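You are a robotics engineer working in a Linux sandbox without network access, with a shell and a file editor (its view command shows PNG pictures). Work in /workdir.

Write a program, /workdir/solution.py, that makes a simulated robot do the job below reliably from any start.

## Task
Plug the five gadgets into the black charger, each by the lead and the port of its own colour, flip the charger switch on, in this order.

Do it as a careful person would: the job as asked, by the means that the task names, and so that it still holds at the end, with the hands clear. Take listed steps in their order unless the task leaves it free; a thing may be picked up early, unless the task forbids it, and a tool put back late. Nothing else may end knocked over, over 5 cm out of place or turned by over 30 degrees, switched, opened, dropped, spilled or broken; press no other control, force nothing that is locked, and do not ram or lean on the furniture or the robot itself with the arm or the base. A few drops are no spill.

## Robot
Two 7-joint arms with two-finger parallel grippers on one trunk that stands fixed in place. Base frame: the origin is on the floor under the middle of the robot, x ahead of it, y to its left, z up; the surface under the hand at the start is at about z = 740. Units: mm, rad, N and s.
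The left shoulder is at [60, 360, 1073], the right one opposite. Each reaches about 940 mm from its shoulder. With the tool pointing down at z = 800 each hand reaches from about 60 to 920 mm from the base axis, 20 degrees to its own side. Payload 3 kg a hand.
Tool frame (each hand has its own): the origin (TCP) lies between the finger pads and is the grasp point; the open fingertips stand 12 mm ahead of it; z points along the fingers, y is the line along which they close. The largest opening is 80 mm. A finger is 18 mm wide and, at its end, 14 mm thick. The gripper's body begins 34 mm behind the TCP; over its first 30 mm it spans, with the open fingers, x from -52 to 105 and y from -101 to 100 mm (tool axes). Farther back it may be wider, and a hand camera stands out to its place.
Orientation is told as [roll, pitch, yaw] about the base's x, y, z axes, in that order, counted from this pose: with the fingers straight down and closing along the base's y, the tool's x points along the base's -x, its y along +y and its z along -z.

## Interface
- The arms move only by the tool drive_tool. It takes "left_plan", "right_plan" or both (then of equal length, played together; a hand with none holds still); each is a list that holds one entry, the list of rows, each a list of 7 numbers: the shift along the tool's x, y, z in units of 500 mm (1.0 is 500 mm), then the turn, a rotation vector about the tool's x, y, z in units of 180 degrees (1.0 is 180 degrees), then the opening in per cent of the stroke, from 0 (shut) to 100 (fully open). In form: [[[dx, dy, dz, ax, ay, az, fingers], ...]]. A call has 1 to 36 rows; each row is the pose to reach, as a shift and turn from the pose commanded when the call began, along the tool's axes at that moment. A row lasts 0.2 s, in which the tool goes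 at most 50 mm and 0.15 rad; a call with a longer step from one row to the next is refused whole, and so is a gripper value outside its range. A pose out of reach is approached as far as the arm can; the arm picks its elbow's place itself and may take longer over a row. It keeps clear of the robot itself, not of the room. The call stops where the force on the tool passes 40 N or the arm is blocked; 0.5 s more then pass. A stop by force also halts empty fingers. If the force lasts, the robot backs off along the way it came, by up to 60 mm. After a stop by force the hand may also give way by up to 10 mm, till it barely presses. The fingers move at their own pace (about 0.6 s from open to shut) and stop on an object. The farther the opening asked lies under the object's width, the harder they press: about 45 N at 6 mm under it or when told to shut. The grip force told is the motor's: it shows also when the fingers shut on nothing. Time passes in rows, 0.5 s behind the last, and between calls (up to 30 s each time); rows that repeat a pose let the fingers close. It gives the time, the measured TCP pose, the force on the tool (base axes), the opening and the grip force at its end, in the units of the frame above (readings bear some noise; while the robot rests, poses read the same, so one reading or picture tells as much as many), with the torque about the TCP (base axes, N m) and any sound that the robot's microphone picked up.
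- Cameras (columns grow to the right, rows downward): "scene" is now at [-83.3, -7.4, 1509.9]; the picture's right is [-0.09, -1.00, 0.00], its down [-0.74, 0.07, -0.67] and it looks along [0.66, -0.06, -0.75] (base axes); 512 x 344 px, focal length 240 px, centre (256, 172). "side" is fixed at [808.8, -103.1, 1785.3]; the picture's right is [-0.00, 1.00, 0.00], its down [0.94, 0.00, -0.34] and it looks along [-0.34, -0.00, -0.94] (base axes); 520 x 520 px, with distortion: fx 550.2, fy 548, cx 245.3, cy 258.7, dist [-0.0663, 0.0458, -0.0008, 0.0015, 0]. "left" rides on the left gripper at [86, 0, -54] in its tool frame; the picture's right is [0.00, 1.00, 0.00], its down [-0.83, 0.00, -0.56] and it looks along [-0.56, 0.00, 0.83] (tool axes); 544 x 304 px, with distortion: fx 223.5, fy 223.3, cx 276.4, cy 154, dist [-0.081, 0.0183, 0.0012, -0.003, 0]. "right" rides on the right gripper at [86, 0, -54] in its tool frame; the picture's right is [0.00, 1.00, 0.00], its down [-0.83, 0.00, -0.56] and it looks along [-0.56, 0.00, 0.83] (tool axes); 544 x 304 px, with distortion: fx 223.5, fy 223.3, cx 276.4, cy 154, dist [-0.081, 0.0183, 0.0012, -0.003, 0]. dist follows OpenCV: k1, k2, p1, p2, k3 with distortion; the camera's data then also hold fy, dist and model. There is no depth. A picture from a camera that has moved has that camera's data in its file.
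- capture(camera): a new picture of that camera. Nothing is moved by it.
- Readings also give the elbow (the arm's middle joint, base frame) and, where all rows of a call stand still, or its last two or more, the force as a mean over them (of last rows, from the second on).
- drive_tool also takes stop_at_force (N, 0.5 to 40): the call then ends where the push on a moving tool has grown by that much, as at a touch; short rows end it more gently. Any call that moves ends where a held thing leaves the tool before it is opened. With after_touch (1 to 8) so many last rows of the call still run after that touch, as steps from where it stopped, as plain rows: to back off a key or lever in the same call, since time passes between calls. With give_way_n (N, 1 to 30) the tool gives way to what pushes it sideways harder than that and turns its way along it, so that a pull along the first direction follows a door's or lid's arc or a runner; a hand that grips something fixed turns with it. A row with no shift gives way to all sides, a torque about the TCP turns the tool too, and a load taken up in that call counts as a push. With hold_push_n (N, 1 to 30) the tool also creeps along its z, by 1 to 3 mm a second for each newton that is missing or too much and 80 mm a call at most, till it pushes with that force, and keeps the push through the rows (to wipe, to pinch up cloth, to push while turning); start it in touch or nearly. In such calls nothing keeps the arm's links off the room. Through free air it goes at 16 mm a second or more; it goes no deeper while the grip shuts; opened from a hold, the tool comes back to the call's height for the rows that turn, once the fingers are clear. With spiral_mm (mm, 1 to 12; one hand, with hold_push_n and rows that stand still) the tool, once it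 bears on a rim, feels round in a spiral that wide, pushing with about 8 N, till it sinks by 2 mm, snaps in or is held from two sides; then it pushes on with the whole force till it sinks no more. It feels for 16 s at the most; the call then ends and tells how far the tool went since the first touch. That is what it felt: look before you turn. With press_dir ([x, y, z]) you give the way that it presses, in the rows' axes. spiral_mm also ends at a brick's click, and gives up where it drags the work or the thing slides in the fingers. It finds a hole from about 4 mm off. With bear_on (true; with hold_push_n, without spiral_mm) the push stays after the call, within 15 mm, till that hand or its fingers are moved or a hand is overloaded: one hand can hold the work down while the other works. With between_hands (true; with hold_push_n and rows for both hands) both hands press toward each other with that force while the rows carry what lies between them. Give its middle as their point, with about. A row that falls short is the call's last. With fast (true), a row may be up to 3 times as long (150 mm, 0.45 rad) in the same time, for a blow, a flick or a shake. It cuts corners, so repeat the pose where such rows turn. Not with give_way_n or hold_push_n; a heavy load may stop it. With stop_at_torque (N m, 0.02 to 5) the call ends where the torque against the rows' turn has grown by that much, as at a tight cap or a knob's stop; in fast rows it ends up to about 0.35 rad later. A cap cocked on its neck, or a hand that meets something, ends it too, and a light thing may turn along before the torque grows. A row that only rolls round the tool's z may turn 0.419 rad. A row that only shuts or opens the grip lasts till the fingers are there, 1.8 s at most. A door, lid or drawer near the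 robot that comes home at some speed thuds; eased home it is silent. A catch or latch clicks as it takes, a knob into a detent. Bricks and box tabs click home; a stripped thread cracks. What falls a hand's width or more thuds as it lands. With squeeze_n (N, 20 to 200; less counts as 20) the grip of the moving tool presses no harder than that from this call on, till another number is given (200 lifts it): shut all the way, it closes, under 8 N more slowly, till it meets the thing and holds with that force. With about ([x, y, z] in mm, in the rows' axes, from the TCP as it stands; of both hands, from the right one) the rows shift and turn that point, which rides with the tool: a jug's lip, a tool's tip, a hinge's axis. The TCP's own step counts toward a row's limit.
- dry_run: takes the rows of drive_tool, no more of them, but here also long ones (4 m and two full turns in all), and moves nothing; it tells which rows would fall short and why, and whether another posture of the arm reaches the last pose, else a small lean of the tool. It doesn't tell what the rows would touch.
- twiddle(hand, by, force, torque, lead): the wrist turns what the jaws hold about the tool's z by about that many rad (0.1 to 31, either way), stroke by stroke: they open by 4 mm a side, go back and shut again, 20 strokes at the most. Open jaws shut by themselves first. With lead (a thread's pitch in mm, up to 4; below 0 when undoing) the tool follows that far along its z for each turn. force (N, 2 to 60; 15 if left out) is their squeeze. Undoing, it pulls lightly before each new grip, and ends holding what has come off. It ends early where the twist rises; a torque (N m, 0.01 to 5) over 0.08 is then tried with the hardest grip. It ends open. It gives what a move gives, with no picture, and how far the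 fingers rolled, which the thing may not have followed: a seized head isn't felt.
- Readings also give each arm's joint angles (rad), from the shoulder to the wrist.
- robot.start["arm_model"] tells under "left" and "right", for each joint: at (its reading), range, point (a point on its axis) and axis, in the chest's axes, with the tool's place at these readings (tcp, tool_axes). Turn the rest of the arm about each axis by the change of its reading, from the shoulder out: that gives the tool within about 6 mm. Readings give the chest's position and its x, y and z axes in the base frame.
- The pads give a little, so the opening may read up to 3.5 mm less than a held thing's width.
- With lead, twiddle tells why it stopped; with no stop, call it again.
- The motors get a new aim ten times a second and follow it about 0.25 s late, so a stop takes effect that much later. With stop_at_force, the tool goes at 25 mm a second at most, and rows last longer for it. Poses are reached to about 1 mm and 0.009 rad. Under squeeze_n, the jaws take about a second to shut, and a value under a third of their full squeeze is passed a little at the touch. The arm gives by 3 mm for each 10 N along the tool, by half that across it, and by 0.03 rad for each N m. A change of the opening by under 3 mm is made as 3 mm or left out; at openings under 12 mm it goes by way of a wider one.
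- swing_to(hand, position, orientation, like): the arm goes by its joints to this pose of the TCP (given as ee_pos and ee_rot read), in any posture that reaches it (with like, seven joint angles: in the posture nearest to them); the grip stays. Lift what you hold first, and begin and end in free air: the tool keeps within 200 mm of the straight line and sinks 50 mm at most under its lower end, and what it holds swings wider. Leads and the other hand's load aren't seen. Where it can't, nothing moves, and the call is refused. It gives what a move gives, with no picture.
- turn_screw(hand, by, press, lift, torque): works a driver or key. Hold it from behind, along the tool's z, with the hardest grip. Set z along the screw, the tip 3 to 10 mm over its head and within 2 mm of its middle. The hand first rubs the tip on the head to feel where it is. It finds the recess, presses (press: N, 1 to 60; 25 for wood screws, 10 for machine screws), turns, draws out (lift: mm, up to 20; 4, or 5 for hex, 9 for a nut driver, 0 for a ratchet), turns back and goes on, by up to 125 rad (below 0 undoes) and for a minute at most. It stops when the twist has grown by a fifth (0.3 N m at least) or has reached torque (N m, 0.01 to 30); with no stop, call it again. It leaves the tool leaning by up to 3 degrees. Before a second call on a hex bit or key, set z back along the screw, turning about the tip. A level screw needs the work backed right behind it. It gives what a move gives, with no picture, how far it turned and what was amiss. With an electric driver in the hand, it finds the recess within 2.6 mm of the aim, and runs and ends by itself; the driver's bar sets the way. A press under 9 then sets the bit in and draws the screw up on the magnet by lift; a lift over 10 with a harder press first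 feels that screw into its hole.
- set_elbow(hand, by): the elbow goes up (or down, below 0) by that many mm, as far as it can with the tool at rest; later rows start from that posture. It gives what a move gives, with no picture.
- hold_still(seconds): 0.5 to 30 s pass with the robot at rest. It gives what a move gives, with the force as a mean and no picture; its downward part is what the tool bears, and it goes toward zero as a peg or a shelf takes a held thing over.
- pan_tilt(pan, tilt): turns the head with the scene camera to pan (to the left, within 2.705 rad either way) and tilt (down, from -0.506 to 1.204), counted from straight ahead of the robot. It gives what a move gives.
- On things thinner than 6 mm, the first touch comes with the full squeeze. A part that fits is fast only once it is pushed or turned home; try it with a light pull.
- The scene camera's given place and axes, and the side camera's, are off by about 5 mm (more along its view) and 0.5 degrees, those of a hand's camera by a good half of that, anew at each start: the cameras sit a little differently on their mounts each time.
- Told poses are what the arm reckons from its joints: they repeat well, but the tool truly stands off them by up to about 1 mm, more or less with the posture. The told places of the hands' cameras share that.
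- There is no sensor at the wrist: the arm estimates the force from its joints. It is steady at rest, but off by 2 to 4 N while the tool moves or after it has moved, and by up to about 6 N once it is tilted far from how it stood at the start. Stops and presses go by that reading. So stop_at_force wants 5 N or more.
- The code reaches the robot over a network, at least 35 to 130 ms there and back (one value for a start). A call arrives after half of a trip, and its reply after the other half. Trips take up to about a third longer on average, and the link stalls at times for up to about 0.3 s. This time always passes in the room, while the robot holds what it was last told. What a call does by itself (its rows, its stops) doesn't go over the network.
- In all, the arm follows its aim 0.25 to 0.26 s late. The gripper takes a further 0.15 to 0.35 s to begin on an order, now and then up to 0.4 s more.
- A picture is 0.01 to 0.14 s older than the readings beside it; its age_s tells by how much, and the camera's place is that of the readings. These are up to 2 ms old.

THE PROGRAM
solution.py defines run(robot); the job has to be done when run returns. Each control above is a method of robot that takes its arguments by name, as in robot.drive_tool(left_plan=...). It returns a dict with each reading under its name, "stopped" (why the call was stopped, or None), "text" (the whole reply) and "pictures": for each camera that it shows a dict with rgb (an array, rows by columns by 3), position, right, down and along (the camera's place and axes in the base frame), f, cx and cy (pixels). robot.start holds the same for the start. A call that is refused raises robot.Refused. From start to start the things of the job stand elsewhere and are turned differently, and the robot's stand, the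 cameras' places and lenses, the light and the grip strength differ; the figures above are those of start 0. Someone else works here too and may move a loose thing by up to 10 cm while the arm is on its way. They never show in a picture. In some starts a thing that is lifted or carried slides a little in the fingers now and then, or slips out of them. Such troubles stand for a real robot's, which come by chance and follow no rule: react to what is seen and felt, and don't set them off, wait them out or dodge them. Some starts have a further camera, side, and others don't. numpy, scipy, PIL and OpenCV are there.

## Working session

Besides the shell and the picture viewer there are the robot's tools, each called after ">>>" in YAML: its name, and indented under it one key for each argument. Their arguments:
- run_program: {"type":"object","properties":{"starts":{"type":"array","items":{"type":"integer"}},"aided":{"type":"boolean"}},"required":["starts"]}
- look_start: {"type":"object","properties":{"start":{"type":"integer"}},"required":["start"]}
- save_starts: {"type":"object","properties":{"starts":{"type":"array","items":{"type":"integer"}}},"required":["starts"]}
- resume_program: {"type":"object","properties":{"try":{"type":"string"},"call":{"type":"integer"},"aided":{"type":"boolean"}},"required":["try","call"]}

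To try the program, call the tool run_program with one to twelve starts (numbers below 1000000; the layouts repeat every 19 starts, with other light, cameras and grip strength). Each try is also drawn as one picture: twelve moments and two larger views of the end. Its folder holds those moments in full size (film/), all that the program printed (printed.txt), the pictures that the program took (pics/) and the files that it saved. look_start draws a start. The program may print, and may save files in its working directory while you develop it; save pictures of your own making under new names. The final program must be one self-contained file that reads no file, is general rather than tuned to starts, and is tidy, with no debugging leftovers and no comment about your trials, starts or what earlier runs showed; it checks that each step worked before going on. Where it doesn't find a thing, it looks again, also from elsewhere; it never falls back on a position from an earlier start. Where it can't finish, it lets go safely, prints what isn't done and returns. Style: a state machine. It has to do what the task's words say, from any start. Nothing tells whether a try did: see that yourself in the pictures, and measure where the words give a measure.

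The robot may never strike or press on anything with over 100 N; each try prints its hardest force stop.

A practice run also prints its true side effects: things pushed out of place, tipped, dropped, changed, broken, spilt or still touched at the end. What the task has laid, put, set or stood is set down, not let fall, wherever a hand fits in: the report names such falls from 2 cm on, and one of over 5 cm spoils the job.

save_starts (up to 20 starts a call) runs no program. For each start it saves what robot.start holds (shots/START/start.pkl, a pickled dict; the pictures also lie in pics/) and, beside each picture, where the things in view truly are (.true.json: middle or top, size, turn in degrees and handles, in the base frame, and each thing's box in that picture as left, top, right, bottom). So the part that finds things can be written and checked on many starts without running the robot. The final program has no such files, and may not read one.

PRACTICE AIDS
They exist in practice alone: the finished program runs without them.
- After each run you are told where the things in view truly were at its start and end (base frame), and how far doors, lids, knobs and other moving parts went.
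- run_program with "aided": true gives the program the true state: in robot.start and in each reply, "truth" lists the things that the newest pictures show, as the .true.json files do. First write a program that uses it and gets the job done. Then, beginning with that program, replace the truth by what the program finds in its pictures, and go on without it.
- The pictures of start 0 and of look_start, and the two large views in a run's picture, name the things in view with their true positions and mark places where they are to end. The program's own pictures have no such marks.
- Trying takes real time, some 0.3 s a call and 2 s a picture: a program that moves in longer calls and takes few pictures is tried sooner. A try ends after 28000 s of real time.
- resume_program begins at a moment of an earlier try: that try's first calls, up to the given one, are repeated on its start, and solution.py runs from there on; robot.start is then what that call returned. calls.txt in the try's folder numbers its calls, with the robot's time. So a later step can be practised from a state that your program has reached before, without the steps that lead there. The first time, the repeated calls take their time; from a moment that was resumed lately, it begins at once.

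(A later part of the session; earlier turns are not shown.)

```bash
cd /workdir && cat src/a_head.py src/g_room.py
```

```text
"""Plug five gadgets into a charger, each by the lead of its colour, then switch it on.

The program is a state machine (class Job):

    SURVEY -> ARRANGE -> PLUG -> INSPECT -> SWITCH -> CONFIRM -> done

Everything is located with the hand cameras, by fitting models of the things to colour
maps. Each gadget is first backed against the batten, which takes the push of its plug.
Plugs are held from behind, with the hand leaning so that it clears the tall gadgets.

Units are mm, N and degrees. Each thing has a frame on the table: for a gadget or the
charger it lies under the port, with u pointing into the port, v to the left and z up; for
a plug it lies under the middle of the body, with u pointing along the pin.
"""
import itertools
from collections import Counter
from dataclasses import astuple, dataclass, replace
from functools import cached_property, lru_cache, partial

import cv2
import numpy as np
from scipy.optimize import least_squares, linear_sum_assignment, nnls
from scipy.sparse.csgraph import dijkstra
from scipy.spatial.transform import Rotation

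HANDS = ("left", "right")
COLOURS = ("red", "pink", "yellow", "green", "blue")
UP = np.array([0.0, 0.0, 1.0])



# --------------------------------------------------------------------------- the room

@dataclass(frozen=True)
class Port:
    colour: str
    on_charger: bool

    def __str__(self):
        return f"the {self.colour} " + ("port of the charger" if self.on_charger else "gadget")


# The two ports of each lead; the one on the left is plugged in first.
PORTS = [Port(colour, on_charger) for colour, gadget in GADGETS.items()
         for on_charger in (gadget.side < 0, gadget.side > 0)]


def seat_in(frame):
    """The frame of a plug that is home in the port with this frame."""
    return Frame.at(frame.to_base([-PLUG_HALF, 0, PORT_HEIGHT - PLUG_AXIS]), frame.yaw)


class Chart:
    """A map of the leads on the table, as they were last seen from above."""
    CELL = 1.5

    def __init__(self, charger):
        self.frame = charger
        self.local = grid(np.arange(TABLE_FRONT + 9, 0, self.CELL),
                          np.arange(8 - TABLE_HALF, TABLE_HALF - 8, self.CELL), [3])[:, :, 0]
        self.points = charger.to_base(self.local)
        self.leads = {colour: np.zeros(self.points.shape[:2], np.float32) for colour in COLOURS}
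        self.update([], [])

    def update(self, views, screens):
        """Take each place from the view that shows it most steeply."""
        least = np.full(self.points.shape[:2], 1.4)
        for view, screen in zip(views, screens):
            sight = view.origin - self.points
            slant = np.linalg.norm(sight[..., :2], axis=2) / sight[..., 2]
            shown = view.sample(~screen, self.points) > 0.9
            best = shown & (slant < least)
            least[best] = slant[best]
            for colour, layer in view.cords(self.points, shown).items():
                self.leads[colour][best] = layer[best]
        self.cords = np.max(list(self.leads.values()), axis=0)
        self.bulk = self.thick(self.cords)

    @staticmethod
    def thick(layer):
        """What is left of a layer without its single cords."""
        return cv2.morphologyEx(layer, cv2.MORPH_OPEN,
                                cv2.getStructuringElement(cv2.MORPH_ELLIPSE, (7, 7)))

    def sample(self, layer, points):
        cells = ((self.frame.to_local(points) - self.local[0, 0])[..., :2] / self.CELL).round()
        cells = cells.astype(int)
        return layer[tuple(np.moveaxis(cells.clip(0, np.subtract(layer.shape, 1)), -1, 0))]

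    def trace(self, colour):
        """The points of a lead, without stray patches of its colour."""
        shown = cv2.blur(self.leads[colour], (2, 2)) > 0.45
        _, parts = cv2.connectedComponents(cv2.dilate(shown.astype(np.uint8), np.ones((17, 17))))
        sizes = np.bincount(parts[shown], minlength=parts.max() + 1)
        return self.points[shown & (sizes[parts] > max(40, 0.2 * sizes.max()))]

    def buried(self, colour):
        """How much of the other leads lies in gaps of a lead, and so on top of it."""
        own = self.leads[colour]
        gaps = np.max([np.minimum(np.roll(own, (i, j), (0, 1)), np.roll(own, (-i, -j), (0, 1)))
                       for i in range(8) for j in range(-7, 8)], axis=0)
        return float(np.sum((gaps > 0.5) & (self.cords - own > 0.5)))

    def distance_to_others(self, colour, points):
        others = cv2.blur(self.cords - self.leads[colour], (3, 3)) > 0.5
        distances = cv2.distanceTransform((~others).astype(np.uint8), cv2.DIST_L2, 3)
        return self.sample(distances, points) * self.CELL

    def clutter(self, colour, points):
        """How much of the leads lies around points; the given colour counts less."""
        layer = cv2.GaussianBlur(self.cords - 0.75 * self.leads[colour], (0, 0), 21 / self.CELL)
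        return self.sample(layer, points)


class Room:
    """What is known of the things on the table, and the space that they take."""

    def __init__(self):
        self.table = 740.0
        self.charger = None
        self.gadgets = {}
        self.backed = {}
        self.sockets = {}
        self.shelved = []
        self.plugged = set()
        self.chart = None

    def things(self):
        """For each thing its frame and its boxes, the plugs in it included."""
        things = {colour: (frame, GADGETS[colour].boxes) for colour, frame in self.gadgets.items()}
        if self.charger:
            things.update(charger=(self.charger, CHARGER), batten=(self.charger, (BATTEN,)))
        for port in self.plugged:
            name, v = ("charger", self.sockets[port.colour]) if port.on_charger else (port.colour, 0)
            frame, boxes = things[name]
            things[name] = frame, boxes + (tuple(np.add(SEATED_PLUG, (0, 0, v, v, 0, 0))),)
        return things

    def frame(self, port):
        if port.on_charger:
            return self.charger.shifted(dv=self.sockets[port.colour])
        return self.gadgets[port.colour]

    def seat(self, port):
        return seat_in(self.frame(port))

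    def slot(self, colour, v, gap=0.0):
        """The frame of a gadget that stands with its back to the batten."""
        return self.charger.shifted(BATTEN[0] - GADGETS[colour].depth - gap, v)

    def stance(self, colour):
        """A gadget's gap to the batten, the v of its back, and its turn."""
        frame = self.gadgets[colour]
        u, v, _ = self.charger.to_local(frame.to_base([GADGETS[colour].depth, 0, 0]))
        return BATTEN[0] - u, v, wrap(frame.yaw - self.charger.yaw)

    def has_plug(self, colour):
        return Port(colour, False) in self.plugged

    def is_backed(self, colour):
        """Whether a gadget still stands where it was felt to meet the batten."""
        frame, felt = self.gadgets[colour], self.backed.get(colour)
        return felt is not None and frame.distance(felt) < 7 and abs(wrap(frame.yaw - felt.yaw)) < 6

    def clearance(self, points, radii=0.0, without=()):
        """How far balls stay from the nearest thing; below zero if they are in it."""
        radii = np.broadcast_to(radii, len(points))
        low = points[:, 2] - radii < self.table + 250
        points, radii, least = points[low], radii[low], 30.0
        for name, (frame, boxes) in self.things().items():
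            if name in without:
                continue
            local, limits = frame.to_local(points), np.reshape(boxes, (-1, 3, 2))
            near = (np.maximum(limits[..., 0].min(axis=0) - local, local - limits[..., 1].max(axis=0))
                    .max(axis=1) - radii < least)
            if near.any():
                out = np.maximum(limits[:, None, :, 0] - local[near],
                                 local[near] - limits[:, None, :, 1])
                distance = np.linalg.norm(out.clip(0), axis=2) + out.max(axis=2).clip(None, 0)
                least = min(least, float((distance - radii[near]).min()))
        return least

    def hand_clearance(self, arm, poses, opening, without=(), fingers=True):
        path = poses[:1] + between(poses, 20, 10)
        points, radii = map(np.concatenate, zip(*[arm.balls(pose, opening, fingers)
                                                  for pose in path]))
        lowest = min(np.min(hand_points(0)[1] @ pose.rotation[2]) + pose.z for pose in path)
        return min(self.clearance(points, radii, without), lowest - self.table - 8)

    def gadget_clearance(self, colour, frames, without=()):
        points = np.vstack([frame.to_base(GADGETS[colour].points) for frame in frames])
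        return self.clearance(points, without=(colour, *without))

    def screen(self, view, point=None, without=()):
        """Mask of what the fingers and the things cover; with a point, only of those things
        that may stand in front of it."""
        solids = []
        for name, (frame, boxes) in self.things().items():
            for limits in boxes[name in without:]:
                if point is not None and name not in without:
                    ends = frame.to_local([view.origin, point])[:, :2]
                    if ((ends < limits[0:4:2]).all(axis=0) | (ends > limits[1:4:2]).all(axis=0)).any():
                        continue
                if limits[1] > 0 or point is None:
                    solids.append(frame.to_base(box(*limits)))
        return view.cover(solids, grow=1) | ~view.clear

    def fit_gadget(self, views, colour, frame, reaches=(10, 5, 2, 1)):
        """Fit a gadget from a guess. Keeps the fit, and returns the share that is confirmed."""
        self.gadgets[colour] = frame
        middle = frame.to_base([GADGETS[colour].depth / 2, 0, 0])
        screens = [self.screen(view, middle, (colour,)) for view in views]
        self.gadgets[colour], confirmed = fit_outline(views, frame, [GADGETS[colour].base], colour,
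                                                      screens, reaches)
        return confirmed

    def in_sight(self, views, colour):
        """Whether any of the views has a good part of a gadget's place in sight, from near by."""
        frame = self.gadgets[colour]
        face = frame.to_base(grid([0], np.linspace(-30, 30, 7), np.linspace(5, 40, 5))[0])
        return any(abs(view.origin[1] - frame.y) < 280
                   and view.sample(~self.screen(view, frame.origin, (colour,)), face).mean() > 0.8
                   for view in views)

    def still_there(self, views, colour):
        """Whether a gadget stands where it was. If it has only shifted, its frame follows."""
        known = self.gadgets[colour]
        confirmed = self.fit_gadget(views, colour, known, (8, 4, 2))
        fit = self.gadgets[colour]
        if confirmed < 0.5 or (fit.distance(known) < 6 and abs(wrap(fit.yaw - known.yaw)) < 5):
            self.gadgets[colour] = known
        return confirmed >= 0.5

    def find_gadgets(self, views):
        """Find the gadgets that aren't where they were. Returns those that aren't found; they keep
        their last places."""
        known = dict(self.gadgets)
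        lost = [colour for colour in COLOURS if not (colour in known and self.still_there(views, colour))]
        places = grid(np.arange(350, 1080, 6), np.arange(-700, 700, 6), [self.table])[:, :, 0]
        peaks = {}
        for colour in lost:
            votes, looks = 0, 1
            for view, height in itertools.product(views, (12, 40)):
                paint = cv2.morphologyEx(view.paint[colour], cv2.MORPH_OPEN, np.ones((4, 4)))
                votes = votes + view.sample(paint * view.clear, places + height * UP)
                looks = looks + view.sample(view.clear, places + height * UP)
            votes, peaks[colour] = cv2.blur(votes / looks, (9, 9)), []
            for _ in range(3):
                middle = places.reshape(-1, 3)[np.argmax(votes)]
                votes[np.linalg.norm(places - middle, axis=2) < 100] = 0
                peaks[colour].append(Frame.at(middle, 0).shifted(-GADGETS[colour].depth / 2))
            self.gadgets[colour] = peaks[colour][0]
        lost = [colour for colour in lost if self.search_gadget(views, colour, peaks[colour]) < 0.35]
        self.gadgets.update({colour: known[colour] for colour in lost if colour in known})
        return lost

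    def search_gadget(self, views, colour, places):
        """Fit a gadget from guesses around its likely places, and keep the best."""
        half, fits = GADGETS[colour].depth / 2, []
        for rough, (du, dv) in itertools.product(places, ((0, 0), (18, 0), (-18, 0), (0, 18), (0, -18))):
            for turn in (-28, 0, 28):
                self.fit_gadget(views, colour, rough.shifted(half + du, dv, turn).shifted(-half),
                                (14, 8, 4))
                fits.append((self.fit_gadget(views, colour, self.gadgets[colour], (3, 1.5)),
                             self.gadgets[colour]))
            confirmed, self.gadgets[colour] = max(fits, key=lambda fit: fit[0])
            if confirmed > 0.55:
                break
        return confirmed

    def read_rings(self, view):
        """Learn the v of the charger's port of each colour. True if all the rings show clearly."""
        angles = np.linspace(0, 2 * np.pi, 12, endpoint=False)
        ring = np.column_stack([0 * angles, 9 * np.cos(angles), 9 * np.sin(angles) + PORT_HEIGHT])
        points = self.charger.to_base(ring + np.outer(SOCKETS, [0, 1, 0])[:, None])
        shares = np.array([view.sample(view.paint[colour], points).mean(axis=1) for colour in COLOURS])
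        colours, order = linear_sum_assignment(shares, maximize=True)
        if np.sum(shares[colours, order] > 0.3) >= 4:
            self.sockets = dict(zip(COLOURS, SOCKETS[order]))
        return bool(self.sockets)

    def plugs_in(self, view, colour, centre, radius):
        """The plugs that lie on the table near a point, as (score, frame)."""
        return [(score, frame) for score, frame
                in find_plugs(view, colour, self.screen(view), centre, radius) if score > 0.55]

    def chart_leads(self, views, afresh=False):
        if afresh:
            self.chart = Chart(self.charger)
        self.chart.update(views, [self.screen(view) for view in views])

    def loose_plugs(self, views, colour):
        """The frames of as many plugs on the table as are still to go in, if they show."""
        middle = np.array([550, 0, self.table])
        plugs = distinct([plug for view in views for plug in self.plugs_in(view, colour, middle, 650)])
        return [frame for _, frame in plugs[:2 - len(self.anchors(colour))]]

    def at_edge(self, points):
        u, v, _ = self.charger.to_local(points).T
        return (u < TABLE_FRONT + 15) | (np.abs(v) > TABLE_HALF - 15)

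    def lane(self, colour):
        """The frame of the bend of a lead in its lane, or in the next one that is free."""
        side = GADGETS[colour].side
        row = [other for other in self.shelved + [colour] if GADGETS[other].side == side]
        return self.charger.shifted(*LANES[side][row.index(colour)])

    def in_lane(self, colour, play):
        u, v, _ = self.lane(colour).to_local(self.chart.trace(colour)).T
        return len(u) > 0 and np.mean((np.abs(v) < play) & (u < HALF_LEAD[colour] + 110)) > 0.85

    def lane_clutter(self, colour):
        """How much of the other leads lies in a lead's lane."""
        points = self.lane(colour).to_base(grid(np.arange(-20, HALF_LEAD[colour] + 40, 2),
                                                np.arange(-40, 41, 2), [0]))
        return self.chart.sample(self.chart.cords - self.chart.leads[colour], points).mean()

    def anchors(self, colour):
        """The frames of the ports in which a lead is plugged."""
        return [self.frame(port) for port in self.plugged if port.colour == colour]

    def plug_share(self, view, port):
        """How much of the place of a port's plug has its colour, or None if the place is hidden."""
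        points = self.seat(port).to_base(grid(np.arange(-20, -1, 2), (-2.5, 0, 2.5), [PLUG_AXIS]))
        shown = view.sample(view.clear & ~view.foreign(port.colour), points) > 0.9
        return view.sample(view.paint[port.colour], points)[shown].mean() if shown.mean() > 0.4 else None

    def lamp_lit(self, view):
        """Whether the charger's lamp stands out from the black around it."""
        steps = np.arange(-9, 9.1, 0.5)
        light = view.sample(view.rgb[..., 1] * view.clear,
                            self.charger.to_base(LAMP + grid(steps, steps, [0])[:, :, 0]))
        return np.percentile(light, 98) > 1.6 * np.median(light) + 30
```

```bash
cd /workdir && cat src/i_job.py
```

```text
# --------------------------------------------------------------------------- the job

class Trouble(Exception):
    """A step didn't work; the hand lets go and the room is looked at anew."""


class Job:
    """The state machine. Each state does its step, checks it, and returns the next state."""
    MAX_STEPS, MAX_SETBACKS = 400, 30

    def __init__(self, robot):
        self.robot, self.room, self.sounds = robot, Room(), Counter()
        self.arms = [Arm(robot, hand, self.sounds) for hand in HANDS]
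        self.plan = Planner(self.room, self.arms)
        self.setbacks, self.times_laid = Counter(), Counter()
        self.unsorted, self.homes = [-1, 1], {}
        self.subject = None
        self.resting_height = None
        self.switched_on = False

    def run(self):
        state = self.survey
        for _ in range(self.MAX_STEPS):
            try:
                state = state()
            except (Trouble, self.robot.Refused) as trouble:
                state = self.setback(self.subject, trouble, self.recover)
            if state is None or sum(self.setbacks.values()) > self.MAX_SETBACKS:
                break
        self.finish()

    def setback(self, subject, what, state):
        print(what)
        self.setbacks[subject] += 1
        return state

    # ---- moving about

    def move(self, *poses, **options):
        """Follow a path; gently if what the hand holds could catch on a lead that is plugged in."""
        if self.resting_height is not None and self.room.plugged:
            options.setdefault("stop_at_force", 20)
        if not self.arm.move(*poses, **options):
            raise Trouble(f"The {self.arm.hand} hand was stopped on its way.")

    def go(self, *goals, opening=None, step=45.0):
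        """Take the working arm on a free path to the first of the poses that it can reach. The
        tool only leans out beyond the line of the forearm with the elbow aside, for then the
        wrist can turn over."""
        arm = self.arm
        if not goals:
            raise Trouble("There is no room for the hand.")
        if arm.bend(goals[0]) < 6 and arm.elbow_aside < 130:
            arm.raise_elbow(-60)
        for halfway, by in ((False, 0), (False, -80), (False, 300), (True, 300), (False, -80)):
            if halfway:
                yaw = (arm.aim.yaw + arm.wound(goals[0]).yaw) / 2
                self.travel([Pose.at(arm.aim.position + [ahead, 0, 60], yaw) for ahead in (0, 70, -70)],
                            opening, step)
            if by:
                arm.raise_elbow(by)
            if self.travel(goals, opening, step):
                return
        raise Trouble(f"The {arm.hand} hand has no free path.")

    def travel(self, goals, opening, step):
        arm = self.arm
        for goal in goals:
            for path in self.plan.routes(arm, goal, arm.opening if opening is None else opening):
                if arm.reaches(*path):
                    self.move(*path, opening=opening, step=step, rest=1)
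                    arm.reckon()
                    return True
        return False

    def look_from(self, *poses, **options):
        self.go(*poses, **options)
        return self.arm.look()

    def park(self):
        """Take the working arm up and out to its side, in the plain posture. With the wrist turned
        over it only gets up by leaning more, and close to the trunk it may only get free by a swing."""
        arm = self.arm
        pose = Pose(590, arm.side * 500, 1080)
        if np.linalg.norm(arm.aim.position - pose.position) > 10:
            high = [replace(arm.aim, x=arm.aim.x - back, lean=arm.aim.lean + lean).at_least(1070)
                    for lean in (0, 25, 45) for back in (0, 70, 140)]
            try:
                self.go(pose, *high, opening=80)
            except Trouble:
                if arm.aim.x > 430:
                    raise
                arm.swing_to(Pose(430, arm.side * 300, 1080))
        if np.linalg.norm(arm.aim.position - pose.position) > 10 or arm.contortion > 0.6:
            arm.swing_to(pose)

    def work_with(self, arm):
        if arm is not self.arm or arm.contortion > 1.15:
            self.park()
            self.arm = arm

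    def let_go(self):
        """Set down whatever the hand holds, open it and draw it back."""
        arm = self.arm
        if self.resting_height is not None and arm.width > 0.5:
            arm.move(replace(arm.aim, z=self.resting_height), step=4, stop_at_force=10)
        self.resting_height = None
        if arm.opening == 0:
            arm.grip(PLUG_OPENING if arm.width < 20 else 80)
        arm.move(arm.aim.moved(-45 * arm.aim.rotation[:, 2]), step=15)

    # ---- states: finding things

    def survey(self):
        """Find the charger and the gadgets, each time from somewhat different places."""
        room, views, self.subject = self.room, [], "survey"
        shift = min(self.setbacks["survey"], 1) * 50 * heading(137 * self.setbacks["survey"])
        for arm in (self.arm, *self.arms):
            self.arm = arm
            self.park()
        for arm in self.arms:
            self.work_with(arm)
            poses = (Pose(560, arm.side * 380, 1010), Pose(700, arm.side * 260, 1030, 0, -15),
                     Pose(560, arm.side * 250, 1030, 0, -35), Pose(580, arm.side * 30, 1010))
            own = [self.look_from(pose.moved(shift * [0.4, 1, 0]), pose, opening=80) for pose in poses]
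            if not (arm.camera.mount.any() or calibrate(own)):
                return self.setback("survey", "The fingers don't show clearly.", self.survey)
            views += own[1:]
        room.charger = room.charger or find_charger(views, room.table)
        if room.charger is None:
            return self.setback("survey", "The charger isn't found.", self.survey)
        if missing := [colour for colour in room.find_gadgets(views) if not room.has_plug(colour)]:
            return self.setback("survey", f"Gadgets not found: {', '.join(missing)}.", self.survey)
        return self.arrange

    def recover(self):
        self.let_go()
        return self.survey

    def sight_gadget(self, colour):
        """Look at a gadget from close by."""
        view = self.look_from(*self.plan.gadget_sights(self.arm, colour), opening=80)
        if self.room.fit_gadget([view], colour, self.room.gadgets[colour]) < 0.4:
            raise Trouble(f"The {colour} gadget isn't where it was.")

    # ---- states: backing the gadgets

    def unbacked(self):
        """The gadgets that don't stand in their slots. One with its plug in is left alone, unless
        it keeps the hands from a port."""
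        room, plan, slots = self.room, self.plan, self.plan.slots()

        def in_place(colour):
            gap, v, turn = room.stance(colour)
            if room.has_plug(colour):
                return (gap < 15 and abs(turn) < 10 or self.setbacks[colour, "arrange"]
                        or all(map(plan.takers, set(PORTS) - room.plugged)))
            return room.is_backed(colour) and abs(v - slots[colour]) < 8

        return [colour for colour in COLOURS if not in_place(colour)]

    def arrange(self):
        """Choose the next gadget to back against the batten, and the way to do it."""
        room, plan, slots = self.room, self.plan, self.plan.slots()
        todo = [(colour, arm) for colour in self.unbacked()
                for arm in plan.nearer_first(room.gadgets[colour].origin)]
        if not todo:
            return self.choose if room.sockets else self.identify
        pushes = [(self.setbacks[colour, "push"], push[1] > 0,
                   arm is not plan.nearer_first(room.gadgets[colour].origin)[0],
                   arm is not self.arm, push[1] - room.stance(colour)[0], colour, arm)
                  for colour, arm in todo if self.setbacks[colour, "push"] % 3 < 2
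                  and (push := plan.push(arm, colour, slots[colour]))]
        if pushes:
            return partial(self.push, *min(pushes, key=lambda push: push[:5])[5:])
        for colour, arm in sorted(todo, key=lambda job: (room.stance(job[0])[0] < -8,
                                                         -abs(plan.drift(job[0])[0] - slots[job[0]]))):
            if any(plan.carry(arm, colour, goal) for goal in plan.stages(colour, slots[colour])):
                return partial(self.carry, colour, arm)
        colour = todo[0][0]
        return self.setback((colour, "arrange"), f"The {colour} gadget can't be brought to the batten.",
                            self.survey)

    def push(self, colour, arm):
        """Push a gadget back with the fingertips, which also turns it square."""
        room, self.subject = self.room, (colour, "push")
        self.work_with(arm)
        self.sight_gadget(colour)
        push = self.plan.push(arm, colour, self.plan.slots()[colour])
        if push is None or colour not in self.unbacked():
            return self.arrange
        (above, start, *path), left = push
        forward, gap = heading(path[-1].yaw), room.stance(colour)[0]
        self.go(above, opening=PUSH_OPENING)
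        self.move(start, step=15)
        arm.move(*path, step=4, stop_at_force=12)
        felt = (not left and (arm.measured.position - path[-1].position) @ forward > -9
                and arm.press(path[-1], forward, lead=3.5, limit=10) < 10)
        here = arm.measured
        room.gadgets[colour] = Frame(here.x, here.y, room.table, here.yaw).shifted(PUSH_TIP)
        self.move(arm.aim.moved(-15 * forward), arm.aim.moved(40 * UP - 35 * forward), step=15)
        self.sight_gadget(colour)
        if felt and room.stance(colour)[0] < 9 and abs(room.stance(colour)[2]) < 5:
            room.backed[colour] = room.gadgets[colour]
        elif room.stance(colour)[0] > gap - 6:
            return self.setback(self.subject, f"The {colour} gadget didn't slide.", self.arrange)
        return self.arrange

    def carry(self, colour, arm):
        """Lift a gadget a little and set it down in or nearer to its slot. If it meets anything,
        put it back."""
        plan, self.subject = self.plan, (colour, "carry")
        self.work_with(arm)
        self.sight_gadget(colour)
        goal, poses = next(((goal, poses) for goal in plan.stages(colour, plan.slots()[colour])
                            if (poses := plan.carry(arm, colour, goal))), (None, None))
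        if poses is None:
            return self.arrange
        above, grip, *path, end = poses
        self.go(above, opening=80)
        self.move(grip, step=5, stop_at_force=10)
        arm.grip(0)
        if abs(arm.width - GADGETS[colour].hold_width) > 8:
            raise Trouble(f"The fingers didn't get the {colour} gadget.")
        self.resting_height = grip.z
        self.move(path[0], step=8)
        if not (arm.move(*path[1:], step=8, stop_at_force=12) and self.set_down(end)):
            if arm.width < 2:
                raise Trouble(f"The {colour} gadget slipped from the fingers.")
            way = path[:1] + between(path, 8, 3)
            done = np.argmin([np.linalg.norm(pose.position - arm.aim.position) for pose in way])
            self.move(*way[done::-1], step=8)
            self.set_down(grip)
            self.setback(self.subject, f"The {colour} gadget met something on its way.", None)
        self.room.gadgets[colour] = replace(plan.held(colour, arm.aim, goal.yaw - end.yaw),
                                            z=self.room.table)
        self.resting_height = None
        arm.grip(80)
        self.move(arm.aim.moved(45 * UP), step=15)
        self.setbacks[colour, "push"] += -self.setbacks[colour, "push"] % 3
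        self.sight_gadget(colour)
        return self.arrange

    def set_down(self, pose):
        """Lower what the hand holds till it touches. False if that is well above the table."""
        self.arm.move(pose.moved(-2 * UP), step=3, stop_at_force=9)
        return self.arm.measured.z < pose.z + 18

    def identify(self):
        """Look at the charger from the front to learn the colour of each port."""
        charger, self.subject = self.room.charger, "rings"
        point = [-70, 0, 130] + min(self.setbacks["rings"], 1) * 25 * heading(137 * self.setbacks["rings"])
        poses = [Pose.at(charger.to_base(point + [u, 0, 0]), charger.yaw, 15) for u in (0, -30)]
        if not self.room.read_rings(self.look_from(*poses, opening=80)):
            return self.setback("rings", "The colours of the charger's ports don't show.", self.identify)
        return self.choose

    # ---- states: sorting the leads

    def overview(self):
        """Chart the leads on the working hand's side, after a setback from other places, and see
        that the gadgets there haven't moved."""
        room, side, setbacks = self.room, self.arm.side, sum(self.setbacks.values())
        poses = [Pose.at(room.charger.to_base([-105, side * v, 290])
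                         + min(setbacks, 1) * 25 * heading(137 * setbacks), 0, -27) for v in (340, 30)]
        poses.sort(key=lambda pose: abs(pose.y - self.arm.aim.y))
        views = [self.look_from(*[pose.moved([-k, k * side, 0]) for k in (0, 25, 50, 80)], opening=80)
                 for pose in poses]
        if not all(room.still_there(views, colour) for colour in COLOURS
                   if room.in_sight(views, colour) and not room.has_plug(colour)):
            raise Trouble("A gadget isn't where it was.")
        room.chart_leads(views, afresh=True)
        return views

    def sort(self):
        """Choose the next lead to lay in a lane, the uppermost first. Waiting there, it is clear
        of the others and won't come under a lead that is plugged in before it."""
        room, side, self.subject = self.room, self.unsorted[0], "leads"
        self.work_with(self.arms[side > 0])
        views = self.overview()
        if self.unbacked():
            return self.arrange
        row, tries = [colour for colour in COLOURS if GADGETS[colour].side == side], self.times_laid
        todo = [colour for colour in row if tries[colour] < 6 and not (
            colour in room.shelved and room.in_lane(colour, 70 + 20 * tries[colour]))]
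        if not todo:
            room.shelved += [colour for colour in row if colour not in room.shelved]
            self.unsorted.remove(side)
            return self.choose
        colour = min(todo, key=lambda colour: room.chart.buried(colour) + 100 * room.lane_clutter(colour)
                     + 10 * tries[colour])
        return partial(self.shelve, colour, room.loose_plugs(views, colour))

    def shelve(self, colour, plugs):
        """Lift a lead by its bend and lay it in its lane. Where the bend can't be taken, first
        draw one end aside."""
        plan, port, self.subject = self.plan, self.next_port(colour), (colour, "lane")
        self.times_laid[colour] += 1
        if plugs and self.hoist(partial(plan.lane_hoists, colour=colour,
                                        plugs=[plug.origin for plug in plugs])):
            self.room.shelved += [colour] * (colour not in self.room.shelved)
            return self.sort
        for plug in sorted(plugs, key=lambda plug: not plan.lies_free(plug)):
            if any(plan.loose_grasps(self.arm, plug)) and plan.plug_sights(self.arm, plug):
                return partial(self.pick, port, plug, self.arm)
        return partial(self.tow, port, plugs[0] if plugs else None)

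    def hoist(self, ways):
        """Move a lead by its cord, in the first of the planned ways that an arm can follow after
        a closer look. False if there is none, or the fingers miss the cord."""
        arms = sorted(self.arms, key=lambda arm: arm is not self.arm)
        arm, (_, spot, _) = next(((arm, way) for arm in arms for way in ways(arm)), (None, [None] * 3))
        if arm is None:
            return False
        self.work_with(arm)
        self.sight_table(spot)
        for grasp, spot, path in itertools.islice(ways(arm), 8):
            if arm.reaches(arm.wound(grasp.pose(spot)), *path):
                held = self.pinch(grasp, spot) < 2 and 0.5 < arm.width < 6
                if held:
                    self.move(*path[:4], step=22, rest=4)
                    self.move(*path[4:], step=15)
                self.let_go()
                return held
        return False

    # ---- states: plugging in

    def next_port(self, colour):
        return next((port for port in PORTS
                     if port.colour == colour and port not in self.room.plugged), None)

    def choose(self):
        """Look over the table and choose the next plug. A lead is finished before the next is
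        begun, unless it gives much trouble."""
        room, plan, self.subject = self.room, self.plan, "leads"
        ports = [port for port in map(self.next_port, reversed(room.shelved)) if port]
        if self.unsorted:
            return self.sort
        if self.one_is_loose():
            return self.inspect
        if not ports:
            return self.switch
        port = min(ports, key=lambda port: self.setbacks[port.colour] // 7)
        colour = port.colour
        if not room.anchors(colour):
            self.work_with(plan.nearer_first(room.lane(colour).shifted(HALF_LEAD[colour]).origin)[0])
        for arm in sorted(self.arms, key=lambda arm: arm is not self.arm):
            self.work_with(arm)
            if plugs := room.loose_plugs(self.overview(), colour):
                break
        if self.unbacked():
            return self.arrange
        if not plugs:
            return self.setback(colour, f"No {colour} plug shows.", partial(self.tow, port, None))
        options = []
        for plug in plugs:
            cost = 45 * (not plan.lies_free(plug)) + 3 * plug.shifted(-80).distance(room.frame(port))
            for arm in filter(partial(plan.plug_sights, plug=plug), plan.nearer_first(plug.origin)):
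                cost_of_arm = 90 * self.setbacks[port, arm] + 20 * (arm is not self.arm)
                if plan.firm_grasp(arm, plug, port):
                    options.append((cost + cost_of_arm, plug, arm))
                elif any(plan.can_take(arm, grasp, plug) for grasp in ANY_GRASPS):
                    options.append((cost + cost_of_arm + 60, plug, arm))
            options.append((cost + 1000, plug, None))
        _, plug, arm = min(options, key=lambda option: option[0])
        if arm is None:
            return self.setback(colour, f"A {colour} plug is hard to get at.",
                                partial(self.tow, port, plug))
        return partial(self.pick, port, plug, arm)

    def sight_table(self, frame):
        """Look at a place on the table from close by."""
        view = self.look_from(*self.plan.plug_sights(self.arm, frame), opening=PLUG_OPENING)
        self.room.chart_leads([view])
        return view

    def pinch(self, grasp, frame):
        """Feel for the table and shut the fingers just over it. Returns how much higher than
        expected they came down; if that is on something thick, they stay open."""
        arm = self.arm
        self.go(grasp.pose(frame).moved(50 * UP))
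        pose = arm.wound(grasp.pose(frame))
        floor = pose.z - grasp.lift
        self.move(replace(pose, z=floor + 15), step=15)
        arm.move(replace(pose, z=floor - 2.5), step=1.5, rest=2, stop_at_force=10)
        high = arm.measured.z - floor
        if high < 7.5:
            self.resting_height = floor + (high + 0.7 if high > 2.5 else high + grasp.lift)
            arm.move(replace(pose, z=self.resting_height), step=5)
            arm.grip(0)
        return high

    def tow(self, port, plug):
        """Bring a plug that doesn't show, or that the fingers can't get at, into the open by its
        cord."""
        self.subject = colour = port.colour
        turn = max(self.setbacks[colour] - 1, 0)
        end = plug.origin if plug else self.plan.hiding_place(colour, turn)
        if end is not None:
            self.hoist(partial(self.plan.end_hoists, port=port, end=end, turn=turn))
        return self.choose

    def pick(self, port, plug, arm):
        """Take up a plug: for its port if it lies free and this hand gets there, else to lay it
        down where that is so."""
        plan, colour, self.subject = self.plan, port.colour, (port, arm)
        self.work_with(arm)
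        found = self.room.plugs_in(self.sight_table(plug), colour, plug.origin, 60)
        if not found:
            return self.setback(colour, f"The {colour} plug isn't where it was.", self.choose)
        plug = min((frame for _, frame in found), key=plug.distance)
        firm = not self.unsorted and plan.lies_free(plug) and plan.firm_grasp(arm, plug, port)
        grasps = itertools.chain([firm] if firm else [], plan.loose_grasps(arm, plug))
        grasp = next((grasp for grasp in itertools.islice(grasps, 8)
                      if arm.reaches(arm.wound(grasp.pose(plug)))), None)
        if grasp is None:
            return self.setback(colour, f"The fingers have no room at the {colour} plug.",
                                partial(self.tow, port, plug))
        high = self.pinch(grasp, plug)
        if not 8 < arm.width < 13:
            self.let_go()
            return self.setback(colour, f"The fingers didn't get the {colour} plug alone.",
                                partial(self.tow, port, plug))
        self.move(arm.aim.moved(45 * UP), step=15)
        if grasp is firm and high < 2 and 10 < arm.width < 12:
            return partial(self.insert, port, grasp)
        return partial(self.lay, port, plug, grasp)

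    def lay(self, port, plug, grasp):
        """Lay the held plug on a clear place, with its lead trailing behind it."""
        arm, plan = self.arm, self.plan
        place = plan.resting_place(arm, grasp, plug, port)
        if place is None:
            self.let_go()
            return self.setback(port.colour, f"There is no place to lay the {port.colour} plug.",
                                partial(self.tow, port, plug))
        self.go(grasp.pose(place.shifted(-LAYING_RUN)).moved(35 * UP), step=25)
        self.move(arm.wound(grasp.pose(place)).moved(12 * UP), step=15)
        self.let_go()
        if self.unsorted:
            return self.sort
        self.times_laid[port] += 1
        if self.times_laid[port] % 3 == 0:
            return self.setback(port.colour, f"The {port.colour} plug won't lie free.",
                                partial(self.tow, port, place))
        taker = min(plan.nearer_first(self.room.frame(port).origin), key=lambda taker: (
            not plan.firm_grasp(taker, place, port), self.setbacks[port, taker]))
        return partial(self.pick, port, place, taker)

    def sight_port(self, port, lean):
        """The frame of a port, from its ring as the hand with the plug sees it, or None."""
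        room, frame, views = self.room, self.room.frame(port), []
        places = SOCKETS - room.sockets[port.colour] if port.on_charger else [0]
        for point in PORT_SIGHTS:
            views.append(self.look_from(Pose.at(frame.to_base(point), frame.yaw, lean), step=25))
            if not port.on_charger and len(views) == 1:
                seen = room.fit_gadget(views, port.colour, frame) > 0.3
                if not (seen and room.is_backed(port.colour)):
                    return None
                frame = replace(room.frame(port), yaw=room.charger.yaw)
            if fit := fit_rings(views, frame, places, port.on_charger, (2, 3, 1, 0.01)):
                return fit
        return None

    def push_home(self, line):
        """Push the held plug ever harder along a line. True once it is heard to snap in."""
        arm, forward, snaps = self.arm, heading(line.yaw), self.sounds["snap"]
        for lead in (3.5, 6, 8.5, 10, 11.5):
            depth = arm.press(line, forward, lead, limit=7)
            on_face = lead >= 6 and depth < -7.5
            if self.sounds["snap"] > snaps or on_face or -arm.force @ forward > 31 or depth >= 7:
                break
        arm.move(line.moved((depth + 0.5) * forward), step=2)
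        return self.sounds["snap"] > snaps

    def insert(self, port, grasp):
        """Put the held plug into its port, push it home, and see that it stays there."""
        arm, room = self.arm, self.room
        frame = self.sight_port(port, grasp.lean)
        if frame is None:
            self.go(grasp.pose(room.frame(port).shifted(-150)).moved(45 * UP), step=25)
            raise Trouble(f"The ring of {port} isn't where it was.")
        forward, side = heading(frame.yaw), heading(frame.yaw + 90)
        home = arm.wound(grasp.pose(seat_in(frame)))
        for left, up in ((0, 0), (0, 2.5), (0, -2.5), (2.5, 0), (-2.5, 0)):
            line = home.moved(left * side + up * UP)
            self.move(line.moved(-(PIN + 6) * forward), step=10, rest=1)
            arm.reckon()
            self.move(line.moved(-(PIN + 1) * forward), step=2)
            if self.push_home(line):
                break
        else:
            self.move(home.moved(-40 * forward), home.moved(-70 * forward + 20 * UP), step=10)
            return self.setback(port.colour, f"The plug doesn't go into {port}.",
                                partial(self.lay, port, room.frame(port).shifted(-100), grasp))
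        self.resting_height = None
        room.plugged.add(port)
        self.homes[port] = arm, arm.aim
        self.let_go()
        self.check_port(port)
        return self.choose

    def check_port(self, port):
        """See whether a plug is in its port, from further places if need be."""
        shares = []
        for v in (25, -25, 0):
            if v < 0 and not port.on_charger:
                self.sight_gadget(port.colour)
            frame = self.room.frame(port)
            poses = [Pose.at(frame.to_base([u, v, z]), frame.yaw, lean)
                     for u, z, lean in ((-50, 130, 0), (-60, 190, 0), (-80, 130, 15), (-90, 250, 0))]
            view = self.look_from(*self.plan.fitting(self.arm, poses, PLUG_OPENING), opening=PLUG_OPENING)
            if (share := self.room.plug_share(view, port)) is not None:
                shares.append(share)
                if share > 0.6:
                    return
        if shares:
            self.room.plugged.discard(port)
            self.setback(port.colour, f"There is no plug in {port}.", None)

    def one_is_loose(self):
        """Whether the sounds tell of fewer plugs that are fast than are taken to be in."""
        return self.sounds["snap"] - self.sounds["pop"] < len(self.room.plugged)

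    def inspect(self):
        """Look for the plug that was heard to pop out."""
        room, self.subject = self.room, "ports"
        for port in reversed(self.homes):
            if port in room.plugged and self.one_is_loose():
                self.work_with(self.plan.nearer_first(room.frame(port).origin)[0])
                self.check_port(port)
        return self.reseat

    def reseat(self):
        """Push the plugs home again, the latest first, till the loose one snaps in."""
        self.subject = "ports"
        for port, (arm, home) in reversed(self.homes.items()):
            if port in self.room.plugged and self.one_is_loose():
                self.work_with(arm)
                self.go(home.moved(-45 * home.rotation[:, 2]), opening=PLUG_OPENING)
                if arm.move(home.moved(-3 * heading(home.yaw)), step=4, stop_at_force=10):
                    arm.grip(0)
                    self.push_home(home)
                self.let_go()
        if self.one_is_loose():
            self.sounds["pop"] -= 1
            return self.setback("ports", "No loose plug is found.", self.choose)
        return self.choose

    # ---- states: switching on

    def switch(self):
        """Press the switch's far end ever harder till it clicks, and then on to its stop; after a
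        setback, in another way."""
        presses, self.subject = self.plan.switch_presses(), "switch"
        if not presses:
            raise Trouble("There is no room for the hand at the switch.")
        arm, pose = presses[self.setbacks["switch"] % len(presses)]
        self.work_with(arm)
        self.go(pose.moved(30 * UP), opening=0)
        pose, clicks = arm.wound(pose), self.sounds["click"]
        self.move(pose.moved(4 * UP), step=8)
        for lead in (3, 6, 8.5, 10.5, 12):
            clicked = self.sounds["click"] > clicks
            arm.press(pose, -UP, lead, limit=9)
            if clicked or arm.force[2] > 32:
                break
        self.move(pose.moved(30 * UP), step=10)
        return self.confirm

    def confirm(self):
        """See that the charger's lamp is lit."""
        charger = self.room.charger
        poses = [Pose.at(charger.to_base([u, -40, z]), charger.yaw, lean)
                 for u, z, lean in ((-20, 230, 0), (-60, 130, 10), (-70, 230, 10))]
        self.switched_on = any(self.room.lamp_lit(self.look_from(*poses[first:], opening=80))
                               for first in (0, 1))
        if not self.switched_on:
            return self.setback("switch", "The charger's lamp isn't lit.", self.switch)
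        return self.inspect if self.one_is_loose() else None

    def finish(self):
        """Let go, take the hands away and tell what isn't done."""
        try:
            if self.resting_height is not None:
                self.let_go()
            self.park()
        except (Trouble, self.robot.Refused) as trouble:
            print(trouble)
        undone = [f"{port} has no plug in it" for port in PORTS if port not in self.room.plugged]
        undone += ["the charger isn't switched on"] * (not self.switched_on)
        print("Not done: " + "; ".join(undone) + "." if undone else "All is plugged in and on.")


def run(robot):
    Job(robot).run()
```

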